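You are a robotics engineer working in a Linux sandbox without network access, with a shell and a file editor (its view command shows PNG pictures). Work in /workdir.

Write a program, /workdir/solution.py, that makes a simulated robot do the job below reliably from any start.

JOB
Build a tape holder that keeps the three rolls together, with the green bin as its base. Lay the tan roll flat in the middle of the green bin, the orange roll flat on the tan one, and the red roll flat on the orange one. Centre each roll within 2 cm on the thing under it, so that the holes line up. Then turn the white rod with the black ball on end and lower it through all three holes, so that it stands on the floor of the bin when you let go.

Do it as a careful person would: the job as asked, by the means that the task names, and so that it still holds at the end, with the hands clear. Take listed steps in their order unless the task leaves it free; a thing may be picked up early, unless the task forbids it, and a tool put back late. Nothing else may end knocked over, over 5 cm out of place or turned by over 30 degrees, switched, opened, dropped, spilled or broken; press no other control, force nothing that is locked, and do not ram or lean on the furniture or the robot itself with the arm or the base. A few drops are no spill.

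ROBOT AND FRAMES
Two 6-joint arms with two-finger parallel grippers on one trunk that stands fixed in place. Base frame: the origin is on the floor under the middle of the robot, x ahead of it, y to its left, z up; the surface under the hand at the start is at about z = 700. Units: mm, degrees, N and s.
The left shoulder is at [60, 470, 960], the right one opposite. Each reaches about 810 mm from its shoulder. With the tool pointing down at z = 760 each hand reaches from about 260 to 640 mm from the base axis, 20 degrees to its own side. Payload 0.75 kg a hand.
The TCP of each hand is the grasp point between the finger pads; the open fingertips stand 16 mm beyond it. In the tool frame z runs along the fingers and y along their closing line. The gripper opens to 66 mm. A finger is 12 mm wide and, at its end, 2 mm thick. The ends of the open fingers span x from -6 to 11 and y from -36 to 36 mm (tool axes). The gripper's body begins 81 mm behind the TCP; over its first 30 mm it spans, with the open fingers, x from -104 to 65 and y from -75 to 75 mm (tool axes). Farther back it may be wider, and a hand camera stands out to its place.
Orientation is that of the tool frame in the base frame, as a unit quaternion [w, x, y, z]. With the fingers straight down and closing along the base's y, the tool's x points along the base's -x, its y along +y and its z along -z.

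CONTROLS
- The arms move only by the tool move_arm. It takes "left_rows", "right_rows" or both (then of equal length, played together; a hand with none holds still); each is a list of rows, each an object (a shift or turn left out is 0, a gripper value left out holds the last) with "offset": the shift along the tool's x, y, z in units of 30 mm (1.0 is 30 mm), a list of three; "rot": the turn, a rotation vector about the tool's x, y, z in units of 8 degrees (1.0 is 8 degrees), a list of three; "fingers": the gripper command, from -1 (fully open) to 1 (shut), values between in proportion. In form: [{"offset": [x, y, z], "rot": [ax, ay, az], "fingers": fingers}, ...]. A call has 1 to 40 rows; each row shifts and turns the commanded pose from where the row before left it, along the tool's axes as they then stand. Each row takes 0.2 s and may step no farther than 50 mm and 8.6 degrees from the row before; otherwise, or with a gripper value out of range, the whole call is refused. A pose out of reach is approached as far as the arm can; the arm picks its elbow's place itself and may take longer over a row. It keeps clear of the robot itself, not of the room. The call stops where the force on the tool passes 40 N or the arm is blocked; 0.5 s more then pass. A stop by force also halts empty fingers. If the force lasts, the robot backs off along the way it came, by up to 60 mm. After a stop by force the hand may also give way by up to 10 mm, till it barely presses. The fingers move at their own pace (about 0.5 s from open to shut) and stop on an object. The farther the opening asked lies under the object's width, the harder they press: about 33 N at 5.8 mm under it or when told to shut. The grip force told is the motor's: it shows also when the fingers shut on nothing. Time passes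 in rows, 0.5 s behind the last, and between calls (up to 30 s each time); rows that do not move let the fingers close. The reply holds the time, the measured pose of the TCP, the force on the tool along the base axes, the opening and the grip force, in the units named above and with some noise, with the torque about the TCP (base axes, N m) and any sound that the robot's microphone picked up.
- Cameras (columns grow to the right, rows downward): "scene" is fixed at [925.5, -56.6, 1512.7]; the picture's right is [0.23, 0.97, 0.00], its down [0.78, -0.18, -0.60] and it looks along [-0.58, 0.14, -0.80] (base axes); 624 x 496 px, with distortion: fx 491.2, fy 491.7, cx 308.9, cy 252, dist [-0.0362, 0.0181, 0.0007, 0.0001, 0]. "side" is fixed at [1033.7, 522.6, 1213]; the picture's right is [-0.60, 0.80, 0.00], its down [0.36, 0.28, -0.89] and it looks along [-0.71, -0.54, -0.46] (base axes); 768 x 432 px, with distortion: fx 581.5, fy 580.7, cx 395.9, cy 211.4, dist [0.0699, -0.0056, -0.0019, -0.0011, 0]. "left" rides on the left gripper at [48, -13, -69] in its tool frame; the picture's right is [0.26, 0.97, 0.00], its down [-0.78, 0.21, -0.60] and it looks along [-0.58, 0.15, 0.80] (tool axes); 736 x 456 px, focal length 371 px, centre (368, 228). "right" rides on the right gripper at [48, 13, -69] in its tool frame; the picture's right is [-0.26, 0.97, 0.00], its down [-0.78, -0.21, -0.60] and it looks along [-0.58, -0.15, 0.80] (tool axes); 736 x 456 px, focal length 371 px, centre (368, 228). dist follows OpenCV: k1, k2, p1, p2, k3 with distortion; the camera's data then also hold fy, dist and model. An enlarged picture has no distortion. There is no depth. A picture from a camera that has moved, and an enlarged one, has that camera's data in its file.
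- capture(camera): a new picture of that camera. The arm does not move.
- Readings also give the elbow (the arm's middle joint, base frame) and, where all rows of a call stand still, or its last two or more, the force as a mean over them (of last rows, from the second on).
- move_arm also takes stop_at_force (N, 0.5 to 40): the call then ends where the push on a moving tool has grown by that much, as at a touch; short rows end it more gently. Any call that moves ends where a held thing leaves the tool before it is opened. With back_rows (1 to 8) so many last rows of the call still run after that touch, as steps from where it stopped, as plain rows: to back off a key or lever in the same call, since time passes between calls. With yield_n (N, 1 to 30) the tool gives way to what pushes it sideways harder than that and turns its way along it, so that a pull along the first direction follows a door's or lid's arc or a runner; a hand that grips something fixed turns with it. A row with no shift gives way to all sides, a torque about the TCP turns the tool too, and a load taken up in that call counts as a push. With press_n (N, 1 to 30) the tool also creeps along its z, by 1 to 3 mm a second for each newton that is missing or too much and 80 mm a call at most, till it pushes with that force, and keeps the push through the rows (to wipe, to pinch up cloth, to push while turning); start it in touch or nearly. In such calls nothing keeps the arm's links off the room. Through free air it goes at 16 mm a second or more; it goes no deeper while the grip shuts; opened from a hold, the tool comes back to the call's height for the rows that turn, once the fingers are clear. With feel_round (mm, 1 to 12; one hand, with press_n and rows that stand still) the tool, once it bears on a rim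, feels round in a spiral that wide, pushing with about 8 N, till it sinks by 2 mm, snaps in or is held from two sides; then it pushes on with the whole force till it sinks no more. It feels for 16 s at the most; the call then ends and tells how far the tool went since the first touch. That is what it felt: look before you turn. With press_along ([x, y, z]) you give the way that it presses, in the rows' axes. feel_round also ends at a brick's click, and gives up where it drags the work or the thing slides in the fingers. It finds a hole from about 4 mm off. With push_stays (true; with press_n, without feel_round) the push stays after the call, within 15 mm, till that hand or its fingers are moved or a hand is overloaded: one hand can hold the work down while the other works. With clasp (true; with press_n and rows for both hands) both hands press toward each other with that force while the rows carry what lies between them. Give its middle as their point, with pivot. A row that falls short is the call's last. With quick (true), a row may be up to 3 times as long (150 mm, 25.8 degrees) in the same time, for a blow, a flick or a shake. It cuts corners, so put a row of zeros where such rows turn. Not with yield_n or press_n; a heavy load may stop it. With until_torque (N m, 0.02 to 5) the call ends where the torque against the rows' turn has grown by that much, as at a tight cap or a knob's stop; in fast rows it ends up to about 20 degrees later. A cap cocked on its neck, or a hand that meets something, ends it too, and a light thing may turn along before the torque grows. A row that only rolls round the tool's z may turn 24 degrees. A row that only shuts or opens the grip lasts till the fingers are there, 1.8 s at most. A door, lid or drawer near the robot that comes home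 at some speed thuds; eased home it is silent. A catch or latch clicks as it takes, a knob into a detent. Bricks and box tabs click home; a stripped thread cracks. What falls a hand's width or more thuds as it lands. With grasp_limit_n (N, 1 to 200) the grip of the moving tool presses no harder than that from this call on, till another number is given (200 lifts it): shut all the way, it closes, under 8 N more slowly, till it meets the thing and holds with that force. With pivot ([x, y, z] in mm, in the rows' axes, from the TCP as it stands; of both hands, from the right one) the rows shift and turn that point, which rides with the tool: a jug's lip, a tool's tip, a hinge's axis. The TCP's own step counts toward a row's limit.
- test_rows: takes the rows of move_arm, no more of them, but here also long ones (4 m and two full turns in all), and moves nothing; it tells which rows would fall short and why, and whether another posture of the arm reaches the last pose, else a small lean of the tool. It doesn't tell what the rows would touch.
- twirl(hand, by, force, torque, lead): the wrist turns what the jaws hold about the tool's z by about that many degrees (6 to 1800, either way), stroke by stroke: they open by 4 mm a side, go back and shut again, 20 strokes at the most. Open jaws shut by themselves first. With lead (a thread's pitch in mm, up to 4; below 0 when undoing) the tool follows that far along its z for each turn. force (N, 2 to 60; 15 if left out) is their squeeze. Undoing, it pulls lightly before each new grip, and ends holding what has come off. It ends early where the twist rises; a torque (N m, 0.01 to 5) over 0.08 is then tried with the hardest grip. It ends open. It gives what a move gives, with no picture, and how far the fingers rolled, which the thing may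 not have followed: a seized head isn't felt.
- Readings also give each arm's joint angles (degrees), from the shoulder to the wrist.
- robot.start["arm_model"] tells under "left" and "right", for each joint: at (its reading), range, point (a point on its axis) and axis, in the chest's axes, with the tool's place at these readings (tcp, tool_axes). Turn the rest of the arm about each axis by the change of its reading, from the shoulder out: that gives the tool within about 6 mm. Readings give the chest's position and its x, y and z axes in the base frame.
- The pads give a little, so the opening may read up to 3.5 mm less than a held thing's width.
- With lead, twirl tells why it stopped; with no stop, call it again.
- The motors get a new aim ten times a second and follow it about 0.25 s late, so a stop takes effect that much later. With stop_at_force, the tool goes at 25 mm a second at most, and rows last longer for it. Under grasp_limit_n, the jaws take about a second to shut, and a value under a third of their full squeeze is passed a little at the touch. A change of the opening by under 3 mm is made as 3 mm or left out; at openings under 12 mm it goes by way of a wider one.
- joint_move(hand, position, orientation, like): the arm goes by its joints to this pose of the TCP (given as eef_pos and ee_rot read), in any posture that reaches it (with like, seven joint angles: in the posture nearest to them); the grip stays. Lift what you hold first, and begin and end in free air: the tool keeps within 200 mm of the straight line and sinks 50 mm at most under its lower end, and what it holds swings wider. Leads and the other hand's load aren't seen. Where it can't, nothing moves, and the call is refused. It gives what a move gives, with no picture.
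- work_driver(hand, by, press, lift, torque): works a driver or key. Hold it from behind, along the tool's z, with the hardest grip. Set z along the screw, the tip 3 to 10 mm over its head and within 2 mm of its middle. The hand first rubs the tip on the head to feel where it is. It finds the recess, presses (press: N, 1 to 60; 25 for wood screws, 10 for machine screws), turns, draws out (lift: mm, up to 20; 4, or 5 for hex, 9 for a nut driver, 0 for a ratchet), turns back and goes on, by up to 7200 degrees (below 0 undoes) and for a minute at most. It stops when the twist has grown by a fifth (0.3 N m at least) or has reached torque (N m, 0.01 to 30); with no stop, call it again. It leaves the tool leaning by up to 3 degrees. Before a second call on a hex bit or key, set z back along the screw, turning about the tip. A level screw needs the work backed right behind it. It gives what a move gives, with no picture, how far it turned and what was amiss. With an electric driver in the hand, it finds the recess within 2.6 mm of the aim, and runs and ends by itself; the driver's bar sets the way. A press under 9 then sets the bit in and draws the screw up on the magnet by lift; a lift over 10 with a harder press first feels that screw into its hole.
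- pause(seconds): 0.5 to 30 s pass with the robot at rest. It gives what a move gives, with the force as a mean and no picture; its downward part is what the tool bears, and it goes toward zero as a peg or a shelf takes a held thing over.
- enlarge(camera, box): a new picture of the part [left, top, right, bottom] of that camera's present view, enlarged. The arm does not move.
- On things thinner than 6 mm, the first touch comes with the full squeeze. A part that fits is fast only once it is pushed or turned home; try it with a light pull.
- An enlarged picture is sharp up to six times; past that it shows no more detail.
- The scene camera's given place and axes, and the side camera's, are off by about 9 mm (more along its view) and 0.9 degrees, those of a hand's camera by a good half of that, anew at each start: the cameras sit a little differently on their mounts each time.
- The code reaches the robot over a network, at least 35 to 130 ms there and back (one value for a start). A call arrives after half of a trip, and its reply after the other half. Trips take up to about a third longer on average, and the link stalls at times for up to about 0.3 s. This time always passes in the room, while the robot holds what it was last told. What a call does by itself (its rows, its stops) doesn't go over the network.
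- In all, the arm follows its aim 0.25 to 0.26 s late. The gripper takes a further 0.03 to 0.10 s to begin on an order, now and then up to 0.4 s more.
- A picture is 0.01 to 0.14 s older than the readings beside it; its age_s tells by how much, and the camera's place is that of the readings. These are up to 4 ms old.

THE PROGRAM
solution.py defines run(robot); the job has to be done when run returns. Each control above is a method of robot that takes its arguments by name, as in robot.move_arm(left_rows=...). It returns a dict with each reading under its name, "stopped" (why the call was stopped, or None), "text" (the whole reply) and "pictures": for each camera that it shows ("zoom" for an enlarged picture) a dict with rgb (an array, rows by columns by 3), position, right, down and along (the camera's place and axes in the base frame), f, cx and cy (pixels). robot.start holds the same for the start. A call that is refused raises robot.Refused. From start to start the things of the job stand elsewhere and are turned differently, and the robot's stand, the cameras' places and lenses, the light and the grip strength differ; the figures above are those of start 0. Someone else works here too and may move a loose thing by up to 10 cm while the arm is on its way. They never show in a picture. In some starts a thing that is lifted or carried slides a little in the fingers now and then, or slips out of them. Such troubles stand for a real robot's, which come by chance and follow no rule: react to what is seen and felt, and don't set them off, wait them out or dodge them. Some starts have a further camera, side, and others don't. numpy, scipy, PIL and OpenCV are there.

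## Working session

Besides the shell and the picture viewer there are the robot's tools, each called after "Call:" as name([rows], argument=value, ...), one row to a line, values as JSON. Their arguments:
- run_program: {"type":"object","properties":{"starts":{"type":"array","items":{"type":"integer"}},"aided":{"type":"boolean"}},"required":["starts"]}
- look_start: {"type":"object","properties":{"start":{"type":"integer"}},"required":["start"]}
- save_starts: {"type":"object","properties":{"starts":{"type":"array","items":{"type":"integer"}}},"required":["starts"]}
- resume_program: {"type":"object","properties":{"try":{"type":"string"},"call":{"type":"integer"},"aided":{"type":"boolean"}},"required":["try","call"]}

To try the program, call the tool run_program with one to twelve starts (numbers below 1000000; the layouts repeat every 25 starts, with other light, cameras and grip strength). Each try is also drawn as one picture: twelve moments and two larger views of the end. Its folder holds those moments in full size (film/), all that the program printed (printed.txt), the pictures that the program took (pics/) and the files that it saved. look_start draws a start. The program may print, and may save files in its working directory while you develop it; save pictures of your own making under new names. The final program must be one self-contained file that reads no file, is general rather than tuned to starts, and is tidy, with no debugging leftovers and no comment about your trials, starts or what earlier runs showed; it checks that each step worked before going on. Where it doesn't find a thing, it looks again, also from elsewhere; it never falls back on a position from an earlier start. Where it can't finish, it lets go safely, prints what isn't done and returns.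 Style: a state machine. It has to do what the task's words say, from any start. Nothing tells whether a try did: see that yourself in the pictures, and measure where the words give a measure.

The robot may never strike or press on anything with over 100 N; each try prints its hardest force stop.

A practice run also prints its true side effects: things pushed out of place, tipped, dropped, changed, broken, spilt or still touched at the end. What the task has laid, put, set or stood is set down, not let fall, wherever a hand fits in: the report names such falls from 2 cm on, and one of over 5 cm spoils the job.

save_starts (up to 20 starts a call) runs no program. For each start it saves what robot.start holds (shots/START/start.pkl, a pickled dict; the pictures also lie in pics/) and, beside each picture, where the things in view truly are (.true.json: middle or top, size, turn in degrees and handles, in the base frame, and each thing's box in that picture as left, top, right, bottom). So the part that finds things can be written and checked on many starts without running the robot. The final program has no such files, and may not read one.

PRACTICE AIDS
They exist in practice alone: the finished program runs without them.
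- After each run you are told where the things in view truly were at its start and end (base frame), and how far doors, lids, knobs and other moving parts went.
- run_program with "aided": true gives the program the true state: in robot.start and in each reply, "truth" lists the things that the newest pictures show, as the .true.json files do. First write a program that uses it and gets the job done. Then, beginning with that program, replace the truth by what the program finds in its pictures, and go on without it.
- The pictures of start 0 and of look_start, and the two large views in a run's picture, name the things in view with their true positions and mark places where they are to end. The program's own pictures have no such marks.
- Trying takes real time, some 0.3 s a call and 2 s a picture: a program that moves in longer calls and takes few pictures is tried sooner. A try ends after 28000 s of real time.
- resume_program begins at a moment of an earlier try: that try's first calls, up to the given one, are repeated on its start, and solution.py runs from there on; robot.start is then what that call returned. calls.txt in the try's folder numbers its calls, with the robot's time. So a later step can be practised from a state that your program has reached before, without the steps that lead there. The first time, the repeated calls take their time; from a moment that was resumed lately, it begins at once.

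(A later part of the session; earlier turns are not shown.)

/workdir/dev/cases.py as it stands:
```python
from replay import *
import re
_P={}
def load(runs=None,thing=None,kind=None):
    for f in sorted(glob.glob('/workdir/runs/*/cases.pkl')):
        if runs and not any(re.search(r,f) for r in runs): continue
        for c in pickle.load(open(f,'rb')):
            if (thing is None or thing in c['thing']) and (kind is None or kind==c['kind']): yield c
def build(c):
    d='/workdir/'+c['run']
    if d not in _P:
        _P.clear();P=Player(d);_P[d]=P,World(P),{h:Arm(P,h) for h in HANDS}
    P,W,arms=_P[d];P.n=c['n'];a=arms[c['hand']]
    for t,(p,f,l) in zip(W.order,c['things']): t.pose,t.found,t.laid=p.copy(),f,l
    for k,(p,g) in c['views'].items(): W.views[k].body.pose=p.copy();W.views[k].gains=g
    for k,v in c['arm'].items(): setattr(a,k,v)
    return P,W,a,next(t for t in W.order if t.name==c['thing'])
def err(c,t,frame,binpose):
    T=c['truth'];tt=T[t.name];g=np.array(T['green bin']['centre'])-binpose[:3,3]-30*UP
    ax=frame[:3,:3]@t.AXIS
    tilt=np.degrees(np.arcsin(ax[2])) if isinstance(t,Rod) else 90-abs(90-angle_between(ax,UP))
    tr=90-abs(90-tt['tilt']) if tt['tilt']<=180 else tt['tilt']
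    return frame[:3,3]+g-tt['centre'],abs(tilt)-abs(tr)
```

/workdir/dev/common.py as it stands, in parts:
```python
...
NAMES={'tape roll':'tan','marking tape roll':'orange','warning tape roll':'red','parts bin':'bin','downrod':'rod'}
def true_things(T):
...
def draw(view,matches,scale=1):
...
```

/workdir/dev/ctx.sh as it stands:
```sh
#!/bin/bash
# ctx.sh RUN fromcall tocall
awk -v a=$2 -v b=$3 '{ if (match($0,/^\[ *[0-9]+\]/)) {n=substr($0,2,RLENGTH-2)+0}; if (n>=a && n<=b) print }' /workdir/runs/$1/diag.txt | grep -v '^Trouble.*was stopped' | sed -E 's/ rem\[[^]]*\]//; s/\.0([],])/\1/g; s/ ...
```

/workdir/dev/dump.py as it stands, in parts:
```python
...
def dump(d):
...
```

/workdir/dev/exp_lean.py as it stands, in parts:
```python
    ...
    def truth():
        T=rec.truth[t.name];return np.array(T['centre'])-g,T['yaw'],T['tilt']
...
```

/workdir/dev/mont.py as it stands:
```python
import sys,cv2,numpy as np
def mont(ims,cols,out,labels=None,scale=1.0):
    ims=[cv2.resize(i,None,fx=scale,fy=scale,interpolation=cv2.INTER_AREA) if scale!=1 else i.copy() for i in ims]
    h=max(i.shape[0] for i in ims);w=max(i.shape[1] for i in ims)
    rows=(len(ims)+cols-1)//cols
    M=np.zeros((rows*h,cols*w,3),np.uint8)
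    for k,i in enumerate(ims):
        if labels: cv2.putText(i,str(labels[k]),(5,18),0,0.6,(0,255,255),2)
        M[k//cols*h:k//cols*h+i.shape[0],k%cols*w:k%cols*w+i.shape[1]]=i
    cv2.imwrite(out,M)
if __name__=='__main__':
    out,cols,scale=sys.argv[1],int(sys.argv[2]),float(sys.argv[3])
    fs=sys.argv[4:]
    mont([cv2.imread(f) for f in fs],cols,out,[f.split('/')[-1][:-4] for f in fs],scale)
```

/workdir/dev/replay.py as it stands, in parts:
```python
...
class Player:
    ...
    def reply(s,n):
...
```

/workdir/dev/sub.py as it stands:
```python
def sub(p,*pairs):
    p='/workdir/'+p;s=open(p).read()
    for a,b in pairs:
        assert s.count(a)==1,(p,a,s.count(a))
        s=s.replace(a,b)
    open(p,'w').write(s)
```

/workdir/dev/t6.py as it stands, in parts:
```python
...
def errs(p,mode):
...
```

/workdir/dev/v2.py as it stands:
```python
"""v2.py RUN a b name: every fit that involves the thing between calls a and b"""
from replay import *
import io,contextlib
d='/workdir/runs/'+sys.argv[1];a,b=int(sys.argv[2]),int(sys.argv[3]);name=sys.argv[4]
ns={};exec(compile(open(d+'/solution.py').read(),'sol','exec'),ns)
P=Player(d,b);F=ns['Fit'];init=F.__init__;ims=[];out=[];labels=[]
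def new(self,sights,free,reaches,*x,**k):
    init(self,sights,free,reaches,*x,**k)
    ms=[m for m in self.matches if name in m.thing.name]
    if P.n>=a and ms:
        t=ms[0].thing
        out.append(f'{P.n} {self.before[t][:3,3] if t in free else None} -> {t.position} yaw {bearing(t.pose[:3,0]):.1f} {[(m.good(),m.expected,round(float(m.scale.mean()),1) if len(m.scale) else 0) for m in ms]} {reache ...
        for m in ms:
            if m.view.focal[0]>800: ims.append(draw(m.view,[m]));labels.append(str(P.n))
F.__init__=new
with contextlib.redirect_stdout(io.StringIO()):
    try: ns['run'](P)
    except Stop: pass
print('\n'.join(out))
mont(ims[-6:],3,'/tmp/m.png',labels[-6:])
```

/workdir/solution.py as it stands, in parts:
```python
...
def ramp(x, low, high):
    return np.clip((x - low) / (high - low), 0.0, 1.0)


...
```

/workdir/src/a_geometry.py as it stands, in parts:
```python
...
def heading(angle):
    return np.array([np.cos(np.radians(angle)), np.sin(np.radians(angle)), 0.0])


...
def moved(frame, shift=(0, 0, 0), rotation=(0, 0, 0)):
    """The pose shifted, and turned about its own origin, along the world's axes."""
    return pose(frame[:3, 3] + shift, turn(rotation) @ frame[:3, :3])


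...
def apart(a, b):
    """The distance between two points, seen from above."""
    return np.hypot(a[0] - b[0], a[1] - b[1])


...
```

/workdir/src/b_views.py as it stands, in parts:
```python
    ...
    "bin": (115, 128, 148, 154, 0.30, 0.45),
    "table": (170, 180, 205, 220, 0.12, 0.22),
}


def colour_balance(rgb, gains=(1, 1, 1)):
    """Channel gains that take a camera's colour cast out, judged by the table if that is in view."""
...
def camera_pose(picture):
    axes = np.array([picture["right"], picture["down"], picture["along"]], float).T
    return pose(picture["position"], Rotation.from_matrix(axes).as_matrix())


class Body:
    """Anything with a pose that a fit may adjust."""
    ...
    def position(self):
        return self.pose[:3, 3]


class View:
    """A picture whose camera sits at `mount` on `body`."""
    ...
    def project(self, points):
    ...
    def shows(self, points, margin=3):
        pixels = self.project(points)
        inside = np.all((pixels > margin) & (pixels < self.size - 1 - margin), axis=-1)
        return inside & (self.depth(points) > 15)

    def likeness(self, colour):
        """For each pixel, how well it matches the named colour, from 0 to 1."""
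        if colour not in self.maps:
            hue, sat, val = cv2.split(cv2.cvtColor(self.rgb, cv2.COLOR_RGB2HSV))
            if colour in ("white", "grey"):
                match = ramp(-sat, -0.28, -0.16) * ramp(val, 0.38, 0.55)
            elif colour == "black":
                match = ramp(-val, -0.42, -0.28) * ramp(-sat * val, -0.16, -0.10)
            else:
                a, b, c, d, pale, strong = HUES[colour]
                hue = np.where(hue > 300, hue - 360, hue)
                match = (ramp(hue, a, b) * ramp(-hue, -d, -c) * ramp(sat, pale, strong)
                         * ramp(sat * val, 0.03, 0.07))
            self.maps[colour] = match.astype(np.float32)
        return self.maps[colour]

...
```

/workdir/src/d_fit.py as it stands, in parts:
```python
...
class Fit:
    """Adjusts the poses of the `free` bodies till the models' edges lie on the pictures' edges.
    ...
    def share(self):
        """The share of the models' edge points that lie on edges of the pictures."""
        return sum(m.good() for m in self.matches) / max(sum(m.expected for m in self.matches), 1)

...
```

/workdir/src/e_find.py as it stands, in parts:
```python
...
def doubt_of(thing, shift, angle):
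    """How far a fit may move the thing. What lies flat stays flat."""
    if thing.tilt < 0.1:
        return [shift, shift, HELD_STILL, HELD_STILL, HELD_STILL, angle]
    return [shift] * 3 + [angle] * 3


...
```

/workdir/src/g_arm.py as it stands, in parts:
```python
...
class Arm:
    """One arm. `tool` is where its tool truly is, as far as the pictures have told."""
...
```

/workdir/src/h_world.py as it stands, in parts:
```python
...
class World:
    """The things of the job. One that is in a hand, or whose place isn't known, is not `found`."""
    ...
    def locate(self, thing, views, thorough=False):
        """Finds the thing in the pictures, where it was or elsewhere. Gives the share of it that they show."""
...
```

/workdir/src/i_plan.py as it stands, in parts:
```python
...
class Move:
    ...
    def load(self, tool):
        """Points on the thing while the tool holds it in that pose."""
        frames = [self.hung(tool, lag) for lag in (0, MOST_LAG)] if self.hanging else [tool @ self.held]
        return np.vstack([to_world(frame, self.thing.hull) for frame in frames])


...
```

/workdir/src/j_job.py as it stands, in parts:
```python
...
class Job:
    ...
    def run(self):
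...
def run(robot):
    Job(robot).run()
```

```bash
cd /workdir/dev; cat common.py | head -70; cat > k2.py <<'EOF'
"""colour statistics of dark pixels: fingers (hand pictures), and everything 'black' in fixed pictures"""
from common import *
ims=[]
for n in range(33):
    S=pickle.load(open(f'/workdir/shots/{n}/start.pkl','rb'))
    class R: start=S
    a=Arm(R,'left');v=View(S['pictures']['left'],Body(np.eye(4)),a.gains,a.mount)
    hsv=cv2.cvtColor(v.rgb,cv2.COLOR_RGB2HSV)
    pts=np.array([(x,s*(33+1+0.2*(16-z)),z) for z in np.linspace(10,-25,10) for x in (2,5) for s in(-1,1)])
    px=v.project(pts)[v.shows(pts)].astype(int);h=hsv[px[:,1],px[:,0]]
    sv=View(S['pictures']['scene'],Body(camera_pose(S['pictures']['scene'])),colour_balance(S['pictures']['scene']['rgb']))
    tb=sv.likeness('table')>0.5;tv=np.median(cv2.cvtColor(sv.rgb,cv2.COLOR_RGB2HSV)[tb],0)
    print(n,'finger hue',np.percentile(h[:,0],[10,50,90]).round(),'sat',np.percentile(h[:,1],[10,50,90]).round(2),'val',np.percentile(h[:,2],[10,50,90]).round(2),'table',tv.round(2))
EOF
python3 - <<'EOF'
import subprocess
print(subprocess.run('python3 k2.py',shell=True,capture_output=True,text=True,cwd='/workdir/dev').stdout[-6000:])
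EOF
```

```text
import pickle,json,glob,sys,os,time
sys.path.insert(0,'/workdir/dev')
for _f in sorted(glob.glob('/workdir/src/*.py')):
    if os.environ.get('UPTO') and os.path.basename(_f)[0]>os.environ['UPTO']: break
    exec(compile(open(_f).read(),_f,'exec'))
from mont import mont
np.set_printoptions(precision=2,suppress=True,linewidth=200)
NAMES={'tape roll':'tan','marking tape roll':'orange','warning tape roll':'red','parts bin':'bin','downrod':'rod'}
def true_things(T):
    out={}
    for t in T:
        n=NAMES.get(t['name'])
        if n is None: continue
        c=np.array(t['centre'],float);R=turn([0,0,t['yaw']])
        if n=='bin': o=Bin();o.pose=pose(c-30*UP,R)
        elif n=='rod': o=Rod();o.pose=pose(c,R)
        else: o=Roll(n,50 if n=='orange' else 48);o.pose=pose(c,R)
        o.found=True;o.t=t;out[n]=o
    return out
def draw(view,matches,scale=1):
    im=np.clip(view.rgb[:,:,::-1]*255,0,255).astype(np.uint8).copy()
    im=cv2.resize(im,None,fx=scale,fy=scale)
    for m in matches:
        if m.view is not view: continue
        loc=m.thing.edges(to_local(m.thing.pose,view.camera[:3,3])).arrays()[0]
        for p in view.project(to_world(m.thing.pose,loc)):
            if abs(p).max()<5000: cv2.circle(im,tuple(((p+.5)*scale-.5).round().astype(int)),1,(255,0,255),-1)
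        e=m.errors()
        for p,q,s in zip(m.target,e,m.scale):
            cv2.circle(im,tuple(((p+.5)*scale-.5).round().astype(int)),2,(0,255,255) if abs(q)<0.6+1/s else (0,0,255),1)
    return im
def qpose(r,h):
    q=r[h+'_ee_rot'];return pose(r[h+'_eef_pos'],Rotation.from_quat([q[1],q[2],q[3],q[0]]).as_matrix())
0 finger hue [178. 197. 208.] sat [0.07 0.15 0.22] val [0.14 0.15 0.16] table [190.82   0.41   0.65]
1 finger hue [160. 186. 196.] sat [0.09 0.18 0.25] val [0.13 0.17 0.19] table [191.32   0.41   0.65]
2 finger hue [183. 193. 199.] sat [0.2  0.25 0.32] val [0.15 0.17 0.2 ] table [192.27   0.41   0.67]
3 finger hue [188. 194. 199.] sat [0.22 0.26 0.3 ] val [0.18 0.19 0.23] table [191.92   0.41   0.76]
4 finger hue [170. 189. 199.] sat [0.16 0.2  0.25] val [0.15 0.16 0.21] table [191.7    0.41   0.74]
5 finger hue [168. 185. 191.] sat [0.07 0.17 0.26] val [0.15 0.17 0.21] table [191.23   0.41   0.73]
6 finger hue [186. 190. 196.] sat [0.24 0.28 0.3 ] val [0.14 0.17 0.21] table [191.47   0.41   0.79]
7 finger hue [180. 191. 199.] sat [0.16 0.21 0.24] val [0.13 0.14 0.15] table [191.35   0.41   0.71]
8 finger hue [170. 188. 198.] sat [0.17 0.24 0.31] val [0.11 0.13 0.14] table [191.86   0.41   0.79]
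9 finger hue [148. 170. 194.] sat [0.15 0.25 0.29] val [0.11 0.12 0.15] table [190.99   0.41   0.82]
10 finger hue [177. 191. 201.] sat [0.13 0.16 0.22] val [0.12 0.14 0.21] table [191.35   0.41   0.64]
11 finger hue [168. 184. 197.] sat [0.11 0.14 0.19] val [0.11 0.12 0.14] table [191.7    0.41   0.69]
12 finger hue [187. 191. 196.] sat [0.23 0.27 0.29] val [0.12 0.14 0.17] table [191.38   0.41   0.67]
13 finger hue [174. 180. 196.] sat [0.19 0.27 0.3 ] val [0.14 0.15 0.18] table [190.92   0.41   0.83]
14 finger hue [176. 190. 199.] sat [0.2  0.25 0.3 ] val [0.15 0.16 0.19] table [191.34   0.41   0.76]
15 finger hue [110. 172. 195.] sat [0.09 0.16 0.21] val [0.11 0.13 0.14] table [191.51   0.41   0.74]
16 finger hue [179. 193. 202.] sat [0.2  0.26 0.33] val [0.13 0.16 0.19] table [190.78   0.4    0.69]
17 finger hue [120. 165. 200.] sat [0.05 0.18 0.23] val [0.13 0.14 0.16] table [191.72   0.41   0.67]
18 finger hue [175. 188. 198.] sat [0.16 0.22 0.25] val [0.17 0.19 0.26] table [190.79   0.41   0.79]
19 finger hue [177. 190. 203.] sat [0.14 0.18 0.24] val [0.14 0.16 0.18] table [191.6    0.41   0.78]
20 finger hue [176. 186. 195.] sat [0.15 0.25 0.31] val [0.14 0.16 0.2 ] table [191.02   0.41   0.68]
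21 finger hue [175. 186. 199.] sat [0.14 0.24 0.3 ] val [0.14 0.16 0.17] table [191.1    0.41   0.83]
22 finger hue [166. 179. 188.] sat [0.1  0.13 0.21] val [0.12 0.13 0.18] table [190.58   0.4    0.95]
23 finger hue [167. 176. 188.] sat [0.12 0.18 0.24] val [0.13 0.16 0.2 ] table [190.98   0.41   0.77]
24 finger hue [184. 193. 200.] sat [0.14 0.22 0.3 ] val [0.1  0.12 0.14] table [191.43   0.41   0.7 ]
25 finger hue [123. 168. 200.] sat [0.09 0.21 0.28] val [0.11 0.13 0.16] table [191.44   0.41   0.65]
26 finger hue [163. 187. 203.] sat [0.07 0.15 0.24] val [0.11 0.15 0.18] table [190.55   0.41   0.7 ]
27 finger hue [190. 195. 200.] sat [0.15 0.22 0.28] val [0.14 0.16 0.19] table [191.62   0.41   0.58]
28 finger hue [167. 182. 198.] sat [0.14 0.19 0.25] val [0.15 0.16 0.19] table [191.44   0.41   0.74]
29 finger hue [169. 183. 191.] sat [0.12 0.15 0.23] val [0.15 0.17 0.26] table [190.9    0.4    0.84]
30 finger hue [ 80. 163. 189.] sat [0.09 0.2  0.31] val [0.11 0.12 0.15] table [190.69   0.41   0.74]
31 finger hue [175. 191. 201.] sat [0.16 0.21 0.28] val [0.13 0.14 0.17] table [190.8    0.41   0.75]
32 finger hue [128. 158. 197.] sat [0.11 0.2  0.25] val [0.12 0.15 0.17] table [191.6    0.41   0.63]
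```

```bash
cd /workdir/dev; cp -r ../src ../old/src_020; python3 - <<'EOF'
from sub import sub
import os;os.chdir('/workdir')
sub('src/b_views.py',
('''    "table": (170, 180, 205, 220, 0.12, 0.22),
''','''    "table": (170, 180, 205, 220, 0.12, 0.22),
    "shadow": (75, 90, 205, 220, 0.32, 0.38),
'''),
('''                match = ramp(-val, -0.42, -0.28) * ramp(-sat * val, -0.16, -0.10)
''','''                match = ramp(-val, -0.42, -0.28) * ramp(-sat * val, -0.16, -0.10) * (1 - self.likeness("shadow"))
'''))
EOF
sed -e "s#open(d+'/solution.py').read()#(open(d+'/solution.py').read() if not os.environ.get('CUR') else ''.join(open(f).read() for f in sorted(glob.glob('/workdir/src/*.py')))+open('/workdir/dev/diag.py').read().replace('NOSIDE=False','NOSIDE='+str('NOSIDE=True' in open(d+'/solution.py').read())))#" -i v2.py
cd /workdir; dev/ctx.sh 020_start11 100 215; cd dev; python3 v2.py 020_start11 120 135 bin
```

```text
[106] grasp ->LIFT w15.6 tool[510.2 -56.3 735.7] true[551 -68 724] tilt0 est-true[2 3.2 -0] tilt0.0 phase1.9
[108] lift ->CARRY w15.6 tool[505.2 -60.3 762.8] true[546 -73 750] tilt1 est-true[2.2 3.4 1.1] tilt0.5 held[-1.2 44 11.3] ax[9.7 -0.2 -56.5]
[111] carry ->ALIGN w15.6 tool[299.4 52.6 877.7] true[339 57 865] tilt1 est-true[209.2 -126.6 -113.9] tilt0.5 at[570 140 0 9] held[-1.2 44 11.3] ax[9.7 -0.2 -56.5]
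[116] align ->LOWER w15.6 tool[303.6 56.6 874.3] true[342 68 862] tilt1 est-true[3.9 0.6 1] tilt0.8 inbin[-3 -0.1 132] ph15.0 held[-1.7 43.8 11.9] ax[10.3 0.3 -56.4]
[122] lower ->RELEASE w15.6 tool[306.3 56.4 839.8] true[342 68 828] tilt0 est-true[6.6 0.2 0.3] tilt0.2 inbin[-3 -0.1 98] ph15.0 held[-1.5 43.9 11.7] ax[10.2 0.1 -56.4]
[126] release ->SURVEY w33.6 tool[309.6 46.7 894.8] true[342 68 828] tilt0 est-true[6.7 0.3 0.3] tilt0.0 inbin[-3 -0.1 98] ph15.0
[133] survey ->PLAN gauge[2.1 0.1] tan[4.3 -6.8 0.3] orange[5.2 -7.7 0.3] red[5.3 -7.3 0.3] rod[3.7 -4.4 -0] holder 4
[133] plan ->APPROACH rod left pick[597 -119 8 10]
[141] approach->GRASP w55.6 tool[569 167.7 768.3] off[1.3 2.6 -6.5 -2.9 7.5 -0.2] true[571 242 721] tilt0 est-true[10.6 -4 -0] tilt0.0
[144] grasp ->LIFT w38.8 tool[578.9 160.1 723.6] true[570 242 721] tilt0 est-true[11.6 -4 -0] tilt0.0
[145] lift ->UPEND w37.6 tool[580.2 240.7 907.2] true[585 257 818] tilt79 est-true[-3.4 -19 -97] tilt0.0 hang21 ball[3 -0 4]
[149] upend ->CARRY w37.2 tool[471.5 290.3 924.7] true[445 317 833] tilt75 est-true[6.9 -6.9 11.2] tilt73.1 at[441 -150 0 1] hang18 ball[-4.6 0.9 1.8]
[154] carry ->ALIGN w37.2 tool[350.5 57 1073.1] true[352 61 977] tilt89 est-true[99.9 249.1 -132.8] tilt73.1 at[500 -146 3 18] hang18 ball[-4.6 0.9 1.8]
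[159] align ->LOWER w37.2 tool[344.7 57.1 1053.5] true[332 75 961] tilt91 est-true[11.9 -12.7 7.3] tilt89.1 inbin[-9.8 -10.2 231] ph0.0 hang17 ball[-4.7 0.4 2.1]
 stopped in row 4 (left hand): the held thing left the tool
[164] lower ->TROUBLE w0.0 tool[341.8 69.6 859.7] true[348 51 842] tilt80 est-true[-4.7 17.8 74.5] tilt89.6 inbin[14.9 6.3 112] ph-14.0 hang17 ball[-4.7 0.4 2]
[165] recover ->WITHDRAW w0.0 tool[341.9 69.5 859.8] true[348 51 842] tilt80 est-true[-4.7 17.8 74.5] tilt89.6
[167] withdraw->SURVEY w52.0 tool[345.2 78 921.4] true[323 54 841] tilt71 est-true[20.3 14.8 75.5] tilt89.6
[175] survey ->PLAN gauge[0.8 1.1] tan[-0.5 -5.9 0.3] orange[-0.1 -7.6 0.3] red[3.6 -6.6 0.3] rod MISSING holder 4
[175] plan ->SEARCH 
[179] search ->PLAN 
[179] plan ->TROUBLE 
Trouble in PLAN: no hand can get at the rod
[179] recover ->SURVEY 
[189] survey ->PLAN gauge[0 0] green MISSING tan[-1.3 -6.9 0.3] orange[2.5 -7.8 0.3] red[2.9 -7.8 0.3] rod MISSING holder 0
[189] plan ->SEARCH 
[197] search ->PLAN 
[197] plan ->SEARCH 
[200] search ->PLAN 
[200] plan ->TROUBLE 
Trouble in PLAN: no hand can get at the rod
[200] recover ->SURVEY 
[210] survey ->PLAN gauge[0.9 1.1] tan[-0.5 -5.8 0.3] orange[3.8 -6.5 0.3] red[3.6 -6.5 0.3] rod MISSING holder 4
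[210] plan ->SEARCH 
[213] search ->PLAN 
[213] plan ->TROUBLE 
Trouble in PLAN: no hand can get at the rod
Not in place: rod
[214] give_up ->DONE 
122 [341.1  57.5 700. ] -> [338.6  57.6 700. ] yaw 89.7 [(0, 7, 0), (51, 102, 1.7)] (14, 8, 4, 2, 1.5)
126 [338.6  57.6 700. ] -> [338.4  57.5 700. ] yaw 89.6 [(8, 28, 1.6), (32, 61, 2.6)] (12, 6, 3, 1.5)
128 [338.4  57.5 700. ] -> [338.5  57.7 700. ] yaw 89.6 [(62, 114, 1.2)] (6, 3, 1.5)
129 [338.5  57.7 700. ] -> [344.   58.4 700. ] yaw 88.0 [(68, 108, 0.5)] (8, 4, 2)
129 [338.5  57.7 700. ] -> [345.6  58.2 700. ] yaw 88.9 [(64, 108, 0.5)] (16, 8, 4, 2)
129 [344.  56. 700.] -> [345.7  58.1 700. ] yaw 88.9 [(64, 108, 0.5)] (16, 8, 4, 2)
129 [324.  40. 700.] -> [321.6  38.6 700. ] yaw -0.4 [(43, 132, 0.5)] (16, 8, 4, 2)
129 [320.  68. 700.] -> [321.8  64.3 700. ] yaw -0.1 [(44, 119, 0.5)] (16, 8, 4, 2)
129 [332.  40. 700.] -> [326.5  44.6 700. ] yaw 179.8 [(37, 132, 0.5)] (16, 8, 4, 2)
129 [368.  40. 700.] -> [364.   38.6 700. ] yaw -0.1 [(36, 115, 0.5)] (16, 8, 4, 2)
130 [338.5  57.7 700. ] -> [333.6  64.  700. ] yaw 91.9 [(35, 111, 1.8)] (12, 6, 3, 1.5)
131 [344.  56. 700.] -> [345.6  58.2 700. ] yaw 88.9 [(66, 108, 0.5)] (16, 8, 4, 2)
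131 [324.  40. 700.] -> [321.7  44.6 700. ] yaw -0.3 [(39, 131, 0.5)] (16, 8, 4, 2)
131 [324.  68. 700.] -> [321.8  64.2 700. ] yaw -0.1 [(44, 118, 0.5)] (16, 8, 4, 2)
131 [328.  44. 700.] -> [324.3  43.  700. ] yaw 175.5 [(42, 130, 0.5)] (16, 8, 4, 2)
131 [316. 116. 700.] -> [319.2 108.9 700. ] yaw 3.0 [(22, 94, 0.5)] (16, 8, 4, 2)
132 [345.6  58.2 700. ] -> [339.9  64.9 700. ] yaw 88.6 [(52, 115, 1.8)] (12, 6, 3, 1.5)
135 [339.9  64.9 700. ] -> [341.8  64.4 700. ] yaw 89.7 [(46, 112, 0.5)] (8, 4, 2)
135 [339.9  64.9 700. ] -> [344.4  58.5 700. ] yaw 88.1 [(71, 109, 0.5)] (16, 8, 4, 2)
135 [344.  56. 700.] -> [345.9  58.1 700. ] yaw 88.8 [(66, 108, 0.5)] (16, 8, 4, 2)
135 [324.  40. 700.] -> [321.7  44.5 700. ] yaw -0.3 [(40, 129, 0.5)] (16, 8, 4, 2)
135 [324.  68. 700.] -> [321.7  64.2 700. ] yaw -0.0 [(42, 116, 0.5)] (16, 8, 4, 2)
135 [332.  40. 700.] -> [324.8  43.2 700. ] yaw 175.9 [(49, 129, 0.5)] (16, 8, 4, 2)
135 [368.  40. 700.] -> [364.3  38.5 700. ] yaw -0.2 [(35, 116, 0.5)] (16, 8, 4, 2)
```

```bash
cd /workdir/dev; CUR=1 python3 v2.py 020_start11 1 135 bin | cut -c1-170 | tail -42
```

```text
3 [356.  24. 700.] -> [357.9  28.4 700. ] yaw 88.9 [(131, 196, 0.5)] (16, 8, 4, 2)
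3 [336.  36. 700.] -> [336.4  40.5 700. ] yaw -1.2 [(77, 195, 0.5)] (16, 8, 4, 2)
3 [356.  68. 700.] -> [358.7  60.4 700. ] yaw 88.9 [(84, 187, 0.5)] (16, 8, 4, 2)
3 [340.  40. 700.] -> [336.4  48.9 700. ] yaw 178.5 [(92, 195, 0.5)] (16, 8, 4, 2)
3 [336.  88. 700.] -> [335.8  83.3 700. ] yaw -5.8 [(37, 187, 0.5)] (16, 8, 4, 2)
3 [357.9  28.4 700. ] -> [355.4  30.9 700. ] yaw 88.9 [(154, 196, 0.5)] (14, 8, 4, 2)
8 [355.4  30.9 700. ] -> [353.9  34.3 700. ] yaw 89.3 [(190, 196, 1.8), (38, 38, 2.8), (0, 0, 0), (0, 0, 0), (0, 0, 0)] (8, 4, 3, 2, 1.5, 1.5)
8 [353.9  34.3 700. ] -> [353.8  34.5 700. ] yaw 89.1 [(159, 196, 0.5)] (8, 4, 2)
```

View /tmp/m.png

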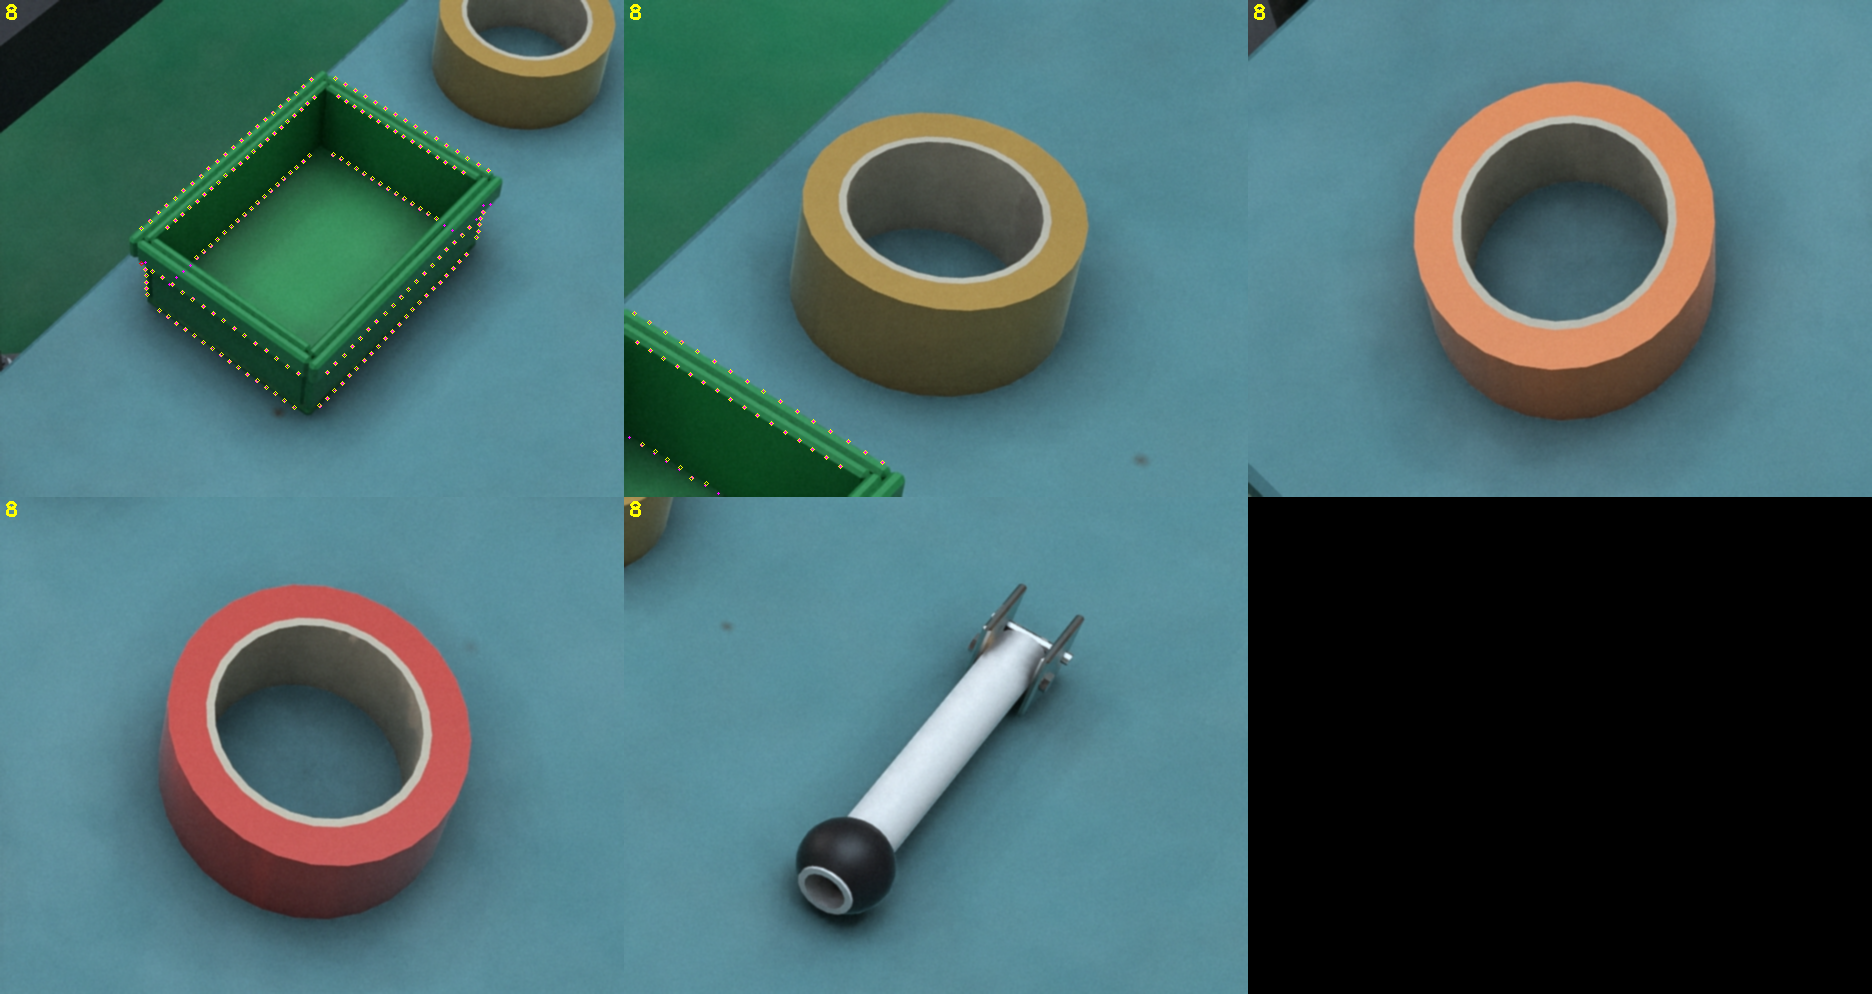

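```bash
cd /workdir/dev; cat dump.py; cat c4.py; cat k1.py | head -40; ls ../runs/020_start11/ ../runs/019_start3
```

```text
"""dump inputs of measure / relate calls from recorded runs"""
from replay import *
import io,contextlib
def dump(d):
    ns={};exec(compile(open(d+'/solution.py').read(),'sol','exec'),ns);cases=[]
    W=ns['World'];depth=[0]
    def hook(name):
        f=getattr(W,name)
        def g(self,arm,thing,held):
            c=None
            if not depth[0]:
                c=dict(run=d,kind=name,n=self.robot.n,hand=arm.hand,thing=thing.name,held=held.copy(),
                   things=[(t.pose.copy(),t.found,t.laid) for t in self.order],views={k:(v.body.pose.copy(),v.gains) for k,v in self.views.items()},
                   arm={k:getattr(arm,k) for k in('offsets','remainder','joints','gains','mount','width')})
                cases.append(c)
            depth[0]+=1
            try: r=f(self,arm,thing,held)
            finally:
                depth[0]-=1
                if c is not None: c['truth']=dict(self.robot.truth);c['old']=thing.pose.copy();c['oldbin']=self.bin.pose.copy()
            return r
        setattr(W,name,g)
    hook('relate')
    with contextlib.redirect_stdout(io.StringIO()):
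        try: ns['run'](Player(d))
        except Stop as e: pass
    pickle.dump(cases,open(d+'/cases.pkl','wb'));print(d,len(cases),cases[-1]['n'],flush=True)
os.chdir('/workdir')
for d in sys.argv[1:]: dump(d)
from cases import *
rows=[]
for c in load(sys.argv[1:],'rod','relate'):
    P,W,a,t=build(c)
    try: h=W.relate(a,t,c['held'])
    except Trouble as e: print(c['run'],c['n'],e);continue
    if apart(t.position,W.bin.position)>60: continue
    red=W.rolls[2];T=c['truth'];old=c['things'][3][0]
    e1=t.position-red.position-(np.array(T['rod']['centre'])-T['red roll']['centre'])
    e0=c['old'][:3,3]-old[:3,3]-(np.array(T['rod']['centre'])-T['red roll']['centre'])
    rows.append((*e0,*e1))
    print(c['run'][5:],c['n'],'old',e0.round(1),'new',e1.round(1),'held',(h[:3,0]*57.3).round(1))
r=np.array(rows);print(np.sqrt((r**2).mean(0)))
from common import *
class R:
    def __init__(s,raw): s.start={'pictures':raw}
def rigid_resid(W,T):
    names=['bin','tan','orange','red','rod']
    a=np.array([t.position[:2] for t in W.order]);b=np.array([T[n].position[:2] for n in names])
    a0,b0=a-a.mean(0),b-b.mean(0)
    ang=np.arctan2(np.sum(a0[:,0]*b0[:,1]-a0[:,1]*b0[:,0]),np.sum(a0*b0))
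    Rm=about_z(np.degrees(ang))[:2,:2]
    return np.linalg.norm(a0@Rm.T-b0,axis=1).max(),np.degrees(ang)
def camerr(p,ref):
    # tilt error and height error
    return angle_between(p[2,:3],ref[2,:3]),p[2,3]-ref[2,3]
for f in sorted(glob.glob('/workdir/runs/018_*/cal.pkl')):
    D=pickle.load(open(f,'rb'));T=true_things(D['truth']);out=f.split('/')[-2][4:]+' '
    ref={}
    for n,p in D['raw'].items():
        W=World(R({n:p}));v=W.views[n];W.align(v)
        zs=[View(z,v.body,v.gains) for c,t,z in D['zooms'] if c==n]
        tt=list(T.values())
        a=np.array([t.position for t in W.order if t.found]);b=np.array([T[k].position for k,t in zip(['bin','tan','orange','red','rod'],W.order) if t.found])
        given=camera_pose(p)
        v.body.pose=moved(v.body.pose,(b-a).mean(0))
        Fit(list(itertools.product(zs,tt)),{v.body:[30,30,30,3,3,3],**{t:[.3,.3,1e-3,1e-3,1e-3,.4] for t in tt}},(20,14,8,4,2,1.5,1.5),tt)
        ref[n]=v.body.pose
    for cams in (['scene'],['scene','side']):
        W=World(R({n:D['raw'][n] for n in cams}));W.align(*W.views.values())
        vs=list(W.views.values())
        W.adjust(vs,{v.body:[3,3,3,.3,.3,.3] for v in vs},(4,2))
        if len(cams)==1: out+='given %.2f %5.1f '%camerr(camera_pose(D['raw']['scene']),ref['scene'])
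        out+='| wide %.2f %5.1f r%.1f '%(*camerr(vs[0].body.pose,ref['scene']),rigid_resid(W,T)[0])
        zs=[View(z,W.views[c].body,W.views[c].gains) for c,t,z in D['zooms'] if c in cams]
        fit=W.adjust(zs,{v.body:[12,12,12,1,1,1] for v in vs},(8,4,3,2,1.5,1.5),shift=12)
        out+='zoom %.2f %5.1f r%.1f a%.1f s%.2f '%(*camerr(vs[0].body.pose,ref['scene']),*rigid_resid(W,T),fit.share())
    print(out,flush=True)
../runs/019_start3:
calls.txt
cases.pkl
diag.txt
film
film.png
log.pkl
pics
printed.txt
solution.py

../runs/020_start11/:
calls.txt
diag.txt
film
film.png
log.pkl
pics
printed.txt
solution.py
```

```bash
cd /workdir/dev; cat > z1.py <<'EOF'
"""collect zooms that show the bin, with the truth and a camera fitted to the truth at the start"""
from replay import *
def collect(d):
    P=Player(d);W=World(P);out=[];truth={}
    def note(r):
        for t in r.get('truth') or []:
            if t['name'] in NAMES: truth[t['name']]=t
    note(P.start);T=true_things(truth.values());tt=list(T.values());v=W.views['scene']
    zs=[View(P.reply(n)['pictures']['zoom'],v.body,v.gains) for n in range(1,16) if P.log[n][0]=='enlarge' and P.log[n][1]['camera']=='scene'][:5]
    for t in W.order: W.locate(t,[v])
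    a=np.array([t.position for t in W.order if t.found]);b=np.array([T[k].position for k,t in zip(['bin','tan','orange','red','rod'],W.order) if t.found])
    v.body.pose=moved(v.body.pose,(b-a).mean(0))
    f=Fit(list(itertools.product(zs,tt)),{v.body:[30,30,30,3,3,3],**{t:[.3,.3,1e-3,1e-3,1e-3,.4] for t in tt}},(20,14,8,4,2,1.5,1.5),tt)
    print(d,f.share())
    for n,l in enumerate(P.log):
        if isinstance(l[2],dict): note(l[2])
        if l[0]=='enlarge' and l[1]['camera']=='scene':
            out.append(dict(run=d,n=n,file=P.files[(n,'zoom')],pic=l[2]['pictures']['zoom'],cam=v.body.pose,gains=v.gains,truth=list(truth.values())))
    return out
os.chdir('/workdir')
all_=[c for d in sorted(glob.glob('runs/019_*')+glob.glob('runs/020_*')) for c in collect(d)]
pickle.dump(all_,open('/workdir/dev/zooms.pkl','wb'));print(len(all_))
EOF
cat > z2.py <<'EOF'
"""basin test of a thing's fit in recorded zooms"""
from common import *
from PIL import Image
os.chdir('/workdir');name=sys.argv[1];step=int(sys.argv[2]);rows=[];ims=[];rng=np.random.default_rng(0)
for c in pickle.load(open('dev/zooms.pkl','rb'))[::step]:
    v=View(dict(c['pic'],rgb=np.array(Image.open(c['file']).convert('RGB'))),Body(c['cam']),c['gains'])
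    T=true_things(c['truth']);t=T[name];tt=list(T.values())
    if not v.shows(t.points).all() or (name!='rod' and t.t['tilt']>1) or (name=='rod' and t.position[2]>723): continue
    if any(x is not t and x.t['tilt']>3 for x in tt): continue
    ref=t.pose;f=Fit([(v,t)],{t:doubt_of(t,30,20)},(3,1.5),tt);s=f.share();e0=apart(t.position,ref[:3,3]);errs=[]
    if s<0.6: ims.append(draw(v,f.matches))
    for a in range(0,360,90):
        t.pose=moved(ref,8*heading(a+rng.uniform(0,90)),[0,0,rng.uniform(-3,3)])
        Fit([(v,t)],{t:doubt_of(t,30,20)},(12,6,3,1.5),tt);errs.append(apart(t.position,ref[:3,3]))
    rows.append((s,e0,np.mean(np.array(errs)>3),sum(x.position[2]>727 for x in tt)))
    if max(errs)>3 or s<0.6: print(c['run'][5:],c['n'],'share %.2f e0 %.1f'%(s,e0),np.round(errs,1))
r=np.array(rows);print(len(r),'mean share',r[:,0].mean().round(3),'rms',np.sqrt((r[:,1]**2).mean()).round(2),'lost',r[:,2].mean().round(3))
if ims: mont(ims[:6],3,'/tmp/m.png')
EOF
python3 z1.py; python3 z2.py bin 3
```

```text
runs/019_start19 0.8901581722319859
runs/019_start22 0.1694915254237288
runs/019_start26 0.9332042594385286
runs/019_start3 0.9428838951310862
runs/019_start35 0.865616311399444
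runs/019_start4 0.9224572004028198
runs/020_start0 0.8844393592677345
runs/020_start11 0.8898467432950191
runs/020_start12 0.9316608996539792
runs/020_start13 0.903370786516854
runs/020_start2 0.8963350785340314
runs/020_start5 0.9026812313803376
runs/020_start6 0.9128491620111732
runs/020_start7 0.9507575757575758
runs/020_start8 0.9378109452736318
runs/020_start9 0.9168877099911583
934
019_start19 4 share 0.77 e0 0.3 [4.9 7.5 0.3 0.3]
019_start19 39 share 0.67 e0 0.3 [5.  7.4 0.3 0.1]
019_start19 49 share 0.70 e0 0.1 [7.6 7.6 0.1 0.1]
019_start19 93 share 0.54 e0 0.1 [5.  7.5 3.8 3.9]
019_start19 101 share 0.56 e0 0.2 [3.  3.  2.9 2.9]
019_start19 120 share 0.57 e0 0.2 [5.4 7.4 2.9 3.8]
019_start19 127 share 0.56 e0 0.2 [5.4 6.8 3.8 2.8]
019_start19 136 share 0.55 e0 0.1 [2.8 5.3 2.8 2.8]
019_start19 158 share 0.58 e0 0.2 [5.4 3.8 2.9 2.8]
019_start19 190 share 0.58 e0 0.1 [5.2 5.2 3.8 3.2]
019_start19 231 share 0.57 e0 0.2 [3.7 7.8 3.1 3.8]
019_start22 41 share 0.36 e0 2.0 [7.1 2.3 2.3 7.1]
019_start22 125 share 0.29 e0 3.0 [ 6.5  4.5  4.5 17.8]
019_start22 134 share 0.44 e0 3.4 [4.3 4.5 6.5 8. ]
019_start22 175 share 0.28 e0 2.6 [ 6.6  3.9  3.6 14.5]
019_start35 4 share 0.80 e0 0.0 [0.  5.5 0.  0. ]
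019_start35 48 share 0.73 e0 0.7 [0.7 5.6 5.6 0.7]
019_start35 69 share 0.60 e0 0.5 [4.7 6.  4.9 4.7]
019_start35 78 share 0.58 e0 0.6 [2.8 5.3 5.3 2.7]
019_start35 97 share 0.59 e0 0.6 [5.2 5.2 3.5 3.5]
019_start35 103 share 0.58 e0 0.5 [5.3 5.8 3.3 3.4]
019_start35 112 share 0.57 e0 0.6 [2.9 2.8 2.8 2.9]
019_start35 145 share 0.57 e0 0.6 [2.9 2.9 2.8 2.8]
019_start35 151 share 0.59 e0 0.6 [2.5 5.2 3.4 2.6]
019_start4 31 share 0.75 e0 0.3 [2.4 4.5 0.3 0.3]
019_start4 40 share 0.75 e0 0.4 [1.4 4.6 0.4 0.4]
019_start4 66 share 0.68 e0 0.3 [0.3 4.5 0.3 0.3]
019_start4 75 share 0.68 e0 0.4 [2.  4.6 0.5 0.4]
019_start4 98 share 0.67 e0 0.3 [2.8 5.3 0.3 0.3]
019_start4 105 share 0.68 e0 0.3 [0.3 4.5 0.3 0.3]
019_start4 114 share 0.69 e0 0.4 [2.  4.5 0.4 0.4]
020_start0 44 share 0.79 e0 0.4 [0.4 6.8 1.3 0.4]
020_start0 96 share 0.80 e0 0.6 [0.6 0.6 6.5 0.6]
020_start0 168 share 0.80 e0 0.6 [0.6 6.5 6.5 0.6]
020_start2 130 share 0.70 e0 0.6 [7.5 0.6 0.6 0.6]
020_start2 162 share 0.71 e0 0.5 [7.5 7.5 0.5 0.5]
020_start6 101 share 0.64 e0 1.0 [2.9 2.7 7.4 7.4]
020_start6 111 share 0.70 e0 0.8 [0.6 2.4 7.3 0.8]
020_start8 79 share 0.87 e0 0.7 [6.9 0.7 0.7 0.7]
86 mean share 0.735 rms 0.79 lost 0.227
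```

```bash
cd /workdir/dev; cat > z3.py <<'EOF'
from common import *
from PIL import Image
os.chdir('/workdir');ims=[];want=[(a.split(':')[0],int(a.split(':')[1])) for a in sys.argv[1:]]
for c in pickle.load(open('dev/zooms.pkl','rb')):
    if (c['run'][5:],c['n']) not in want: continue
    v=View(dict(c['pic'],rgb=np.array(Image.open(c['file']).convert('RGB'))),Body(c['cam']),c['gains'])
    T=true_things(c['truth']);t=T['bin'];tt=list(T.values());ref=t.pose;worst=None
    px=v.project(t.points);x0,y0=np.maximum(px.min(0).astype(int)-20,0);x1,y1=px.max(0).astype(int)+20
    crop=lambda im:cv2.resize(im[y0:y1,x0:x1],(620,int(620*(y1-y0)/(x1-x0))))
    for a in range(0,360,45):
        t.pose=moved(ref,8*heading(a));f=Fit([(v,t)],{t:doubt_of(t,30,20)},(12,6,3,1.5),tt);e=apart(t.position,ref[:3,3])
        if worst is None or e>worst[0]: worst=e,draw(v,f.matches),f.share()
    print(c['run'],worst[0],worst[2])
    hsv=cv2.cvtColor(v.rgb,cv2.COLOR_RGB2HSV)
    ims+=[crop(np.clip(worst[1]*1.5,0,255).astype(np.uint8))]+[crop(cv2.cvtColor((np.clip(m,0,1)*255).astype(np.uint8),cv2.COLOR_GRAY2BGR)) for m in (v.likeness('green'),(hsv[...,0]-110)/70)]
mont(ims,3,'/tmp/m.png')
EOF
python3 z3.py 019_start19:93 020_start2:130
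```

```text
runs/019_start19 10.374552786947177 0.3953488372093023
runs/020_start2 0.5816664804874643 0.7109375
```

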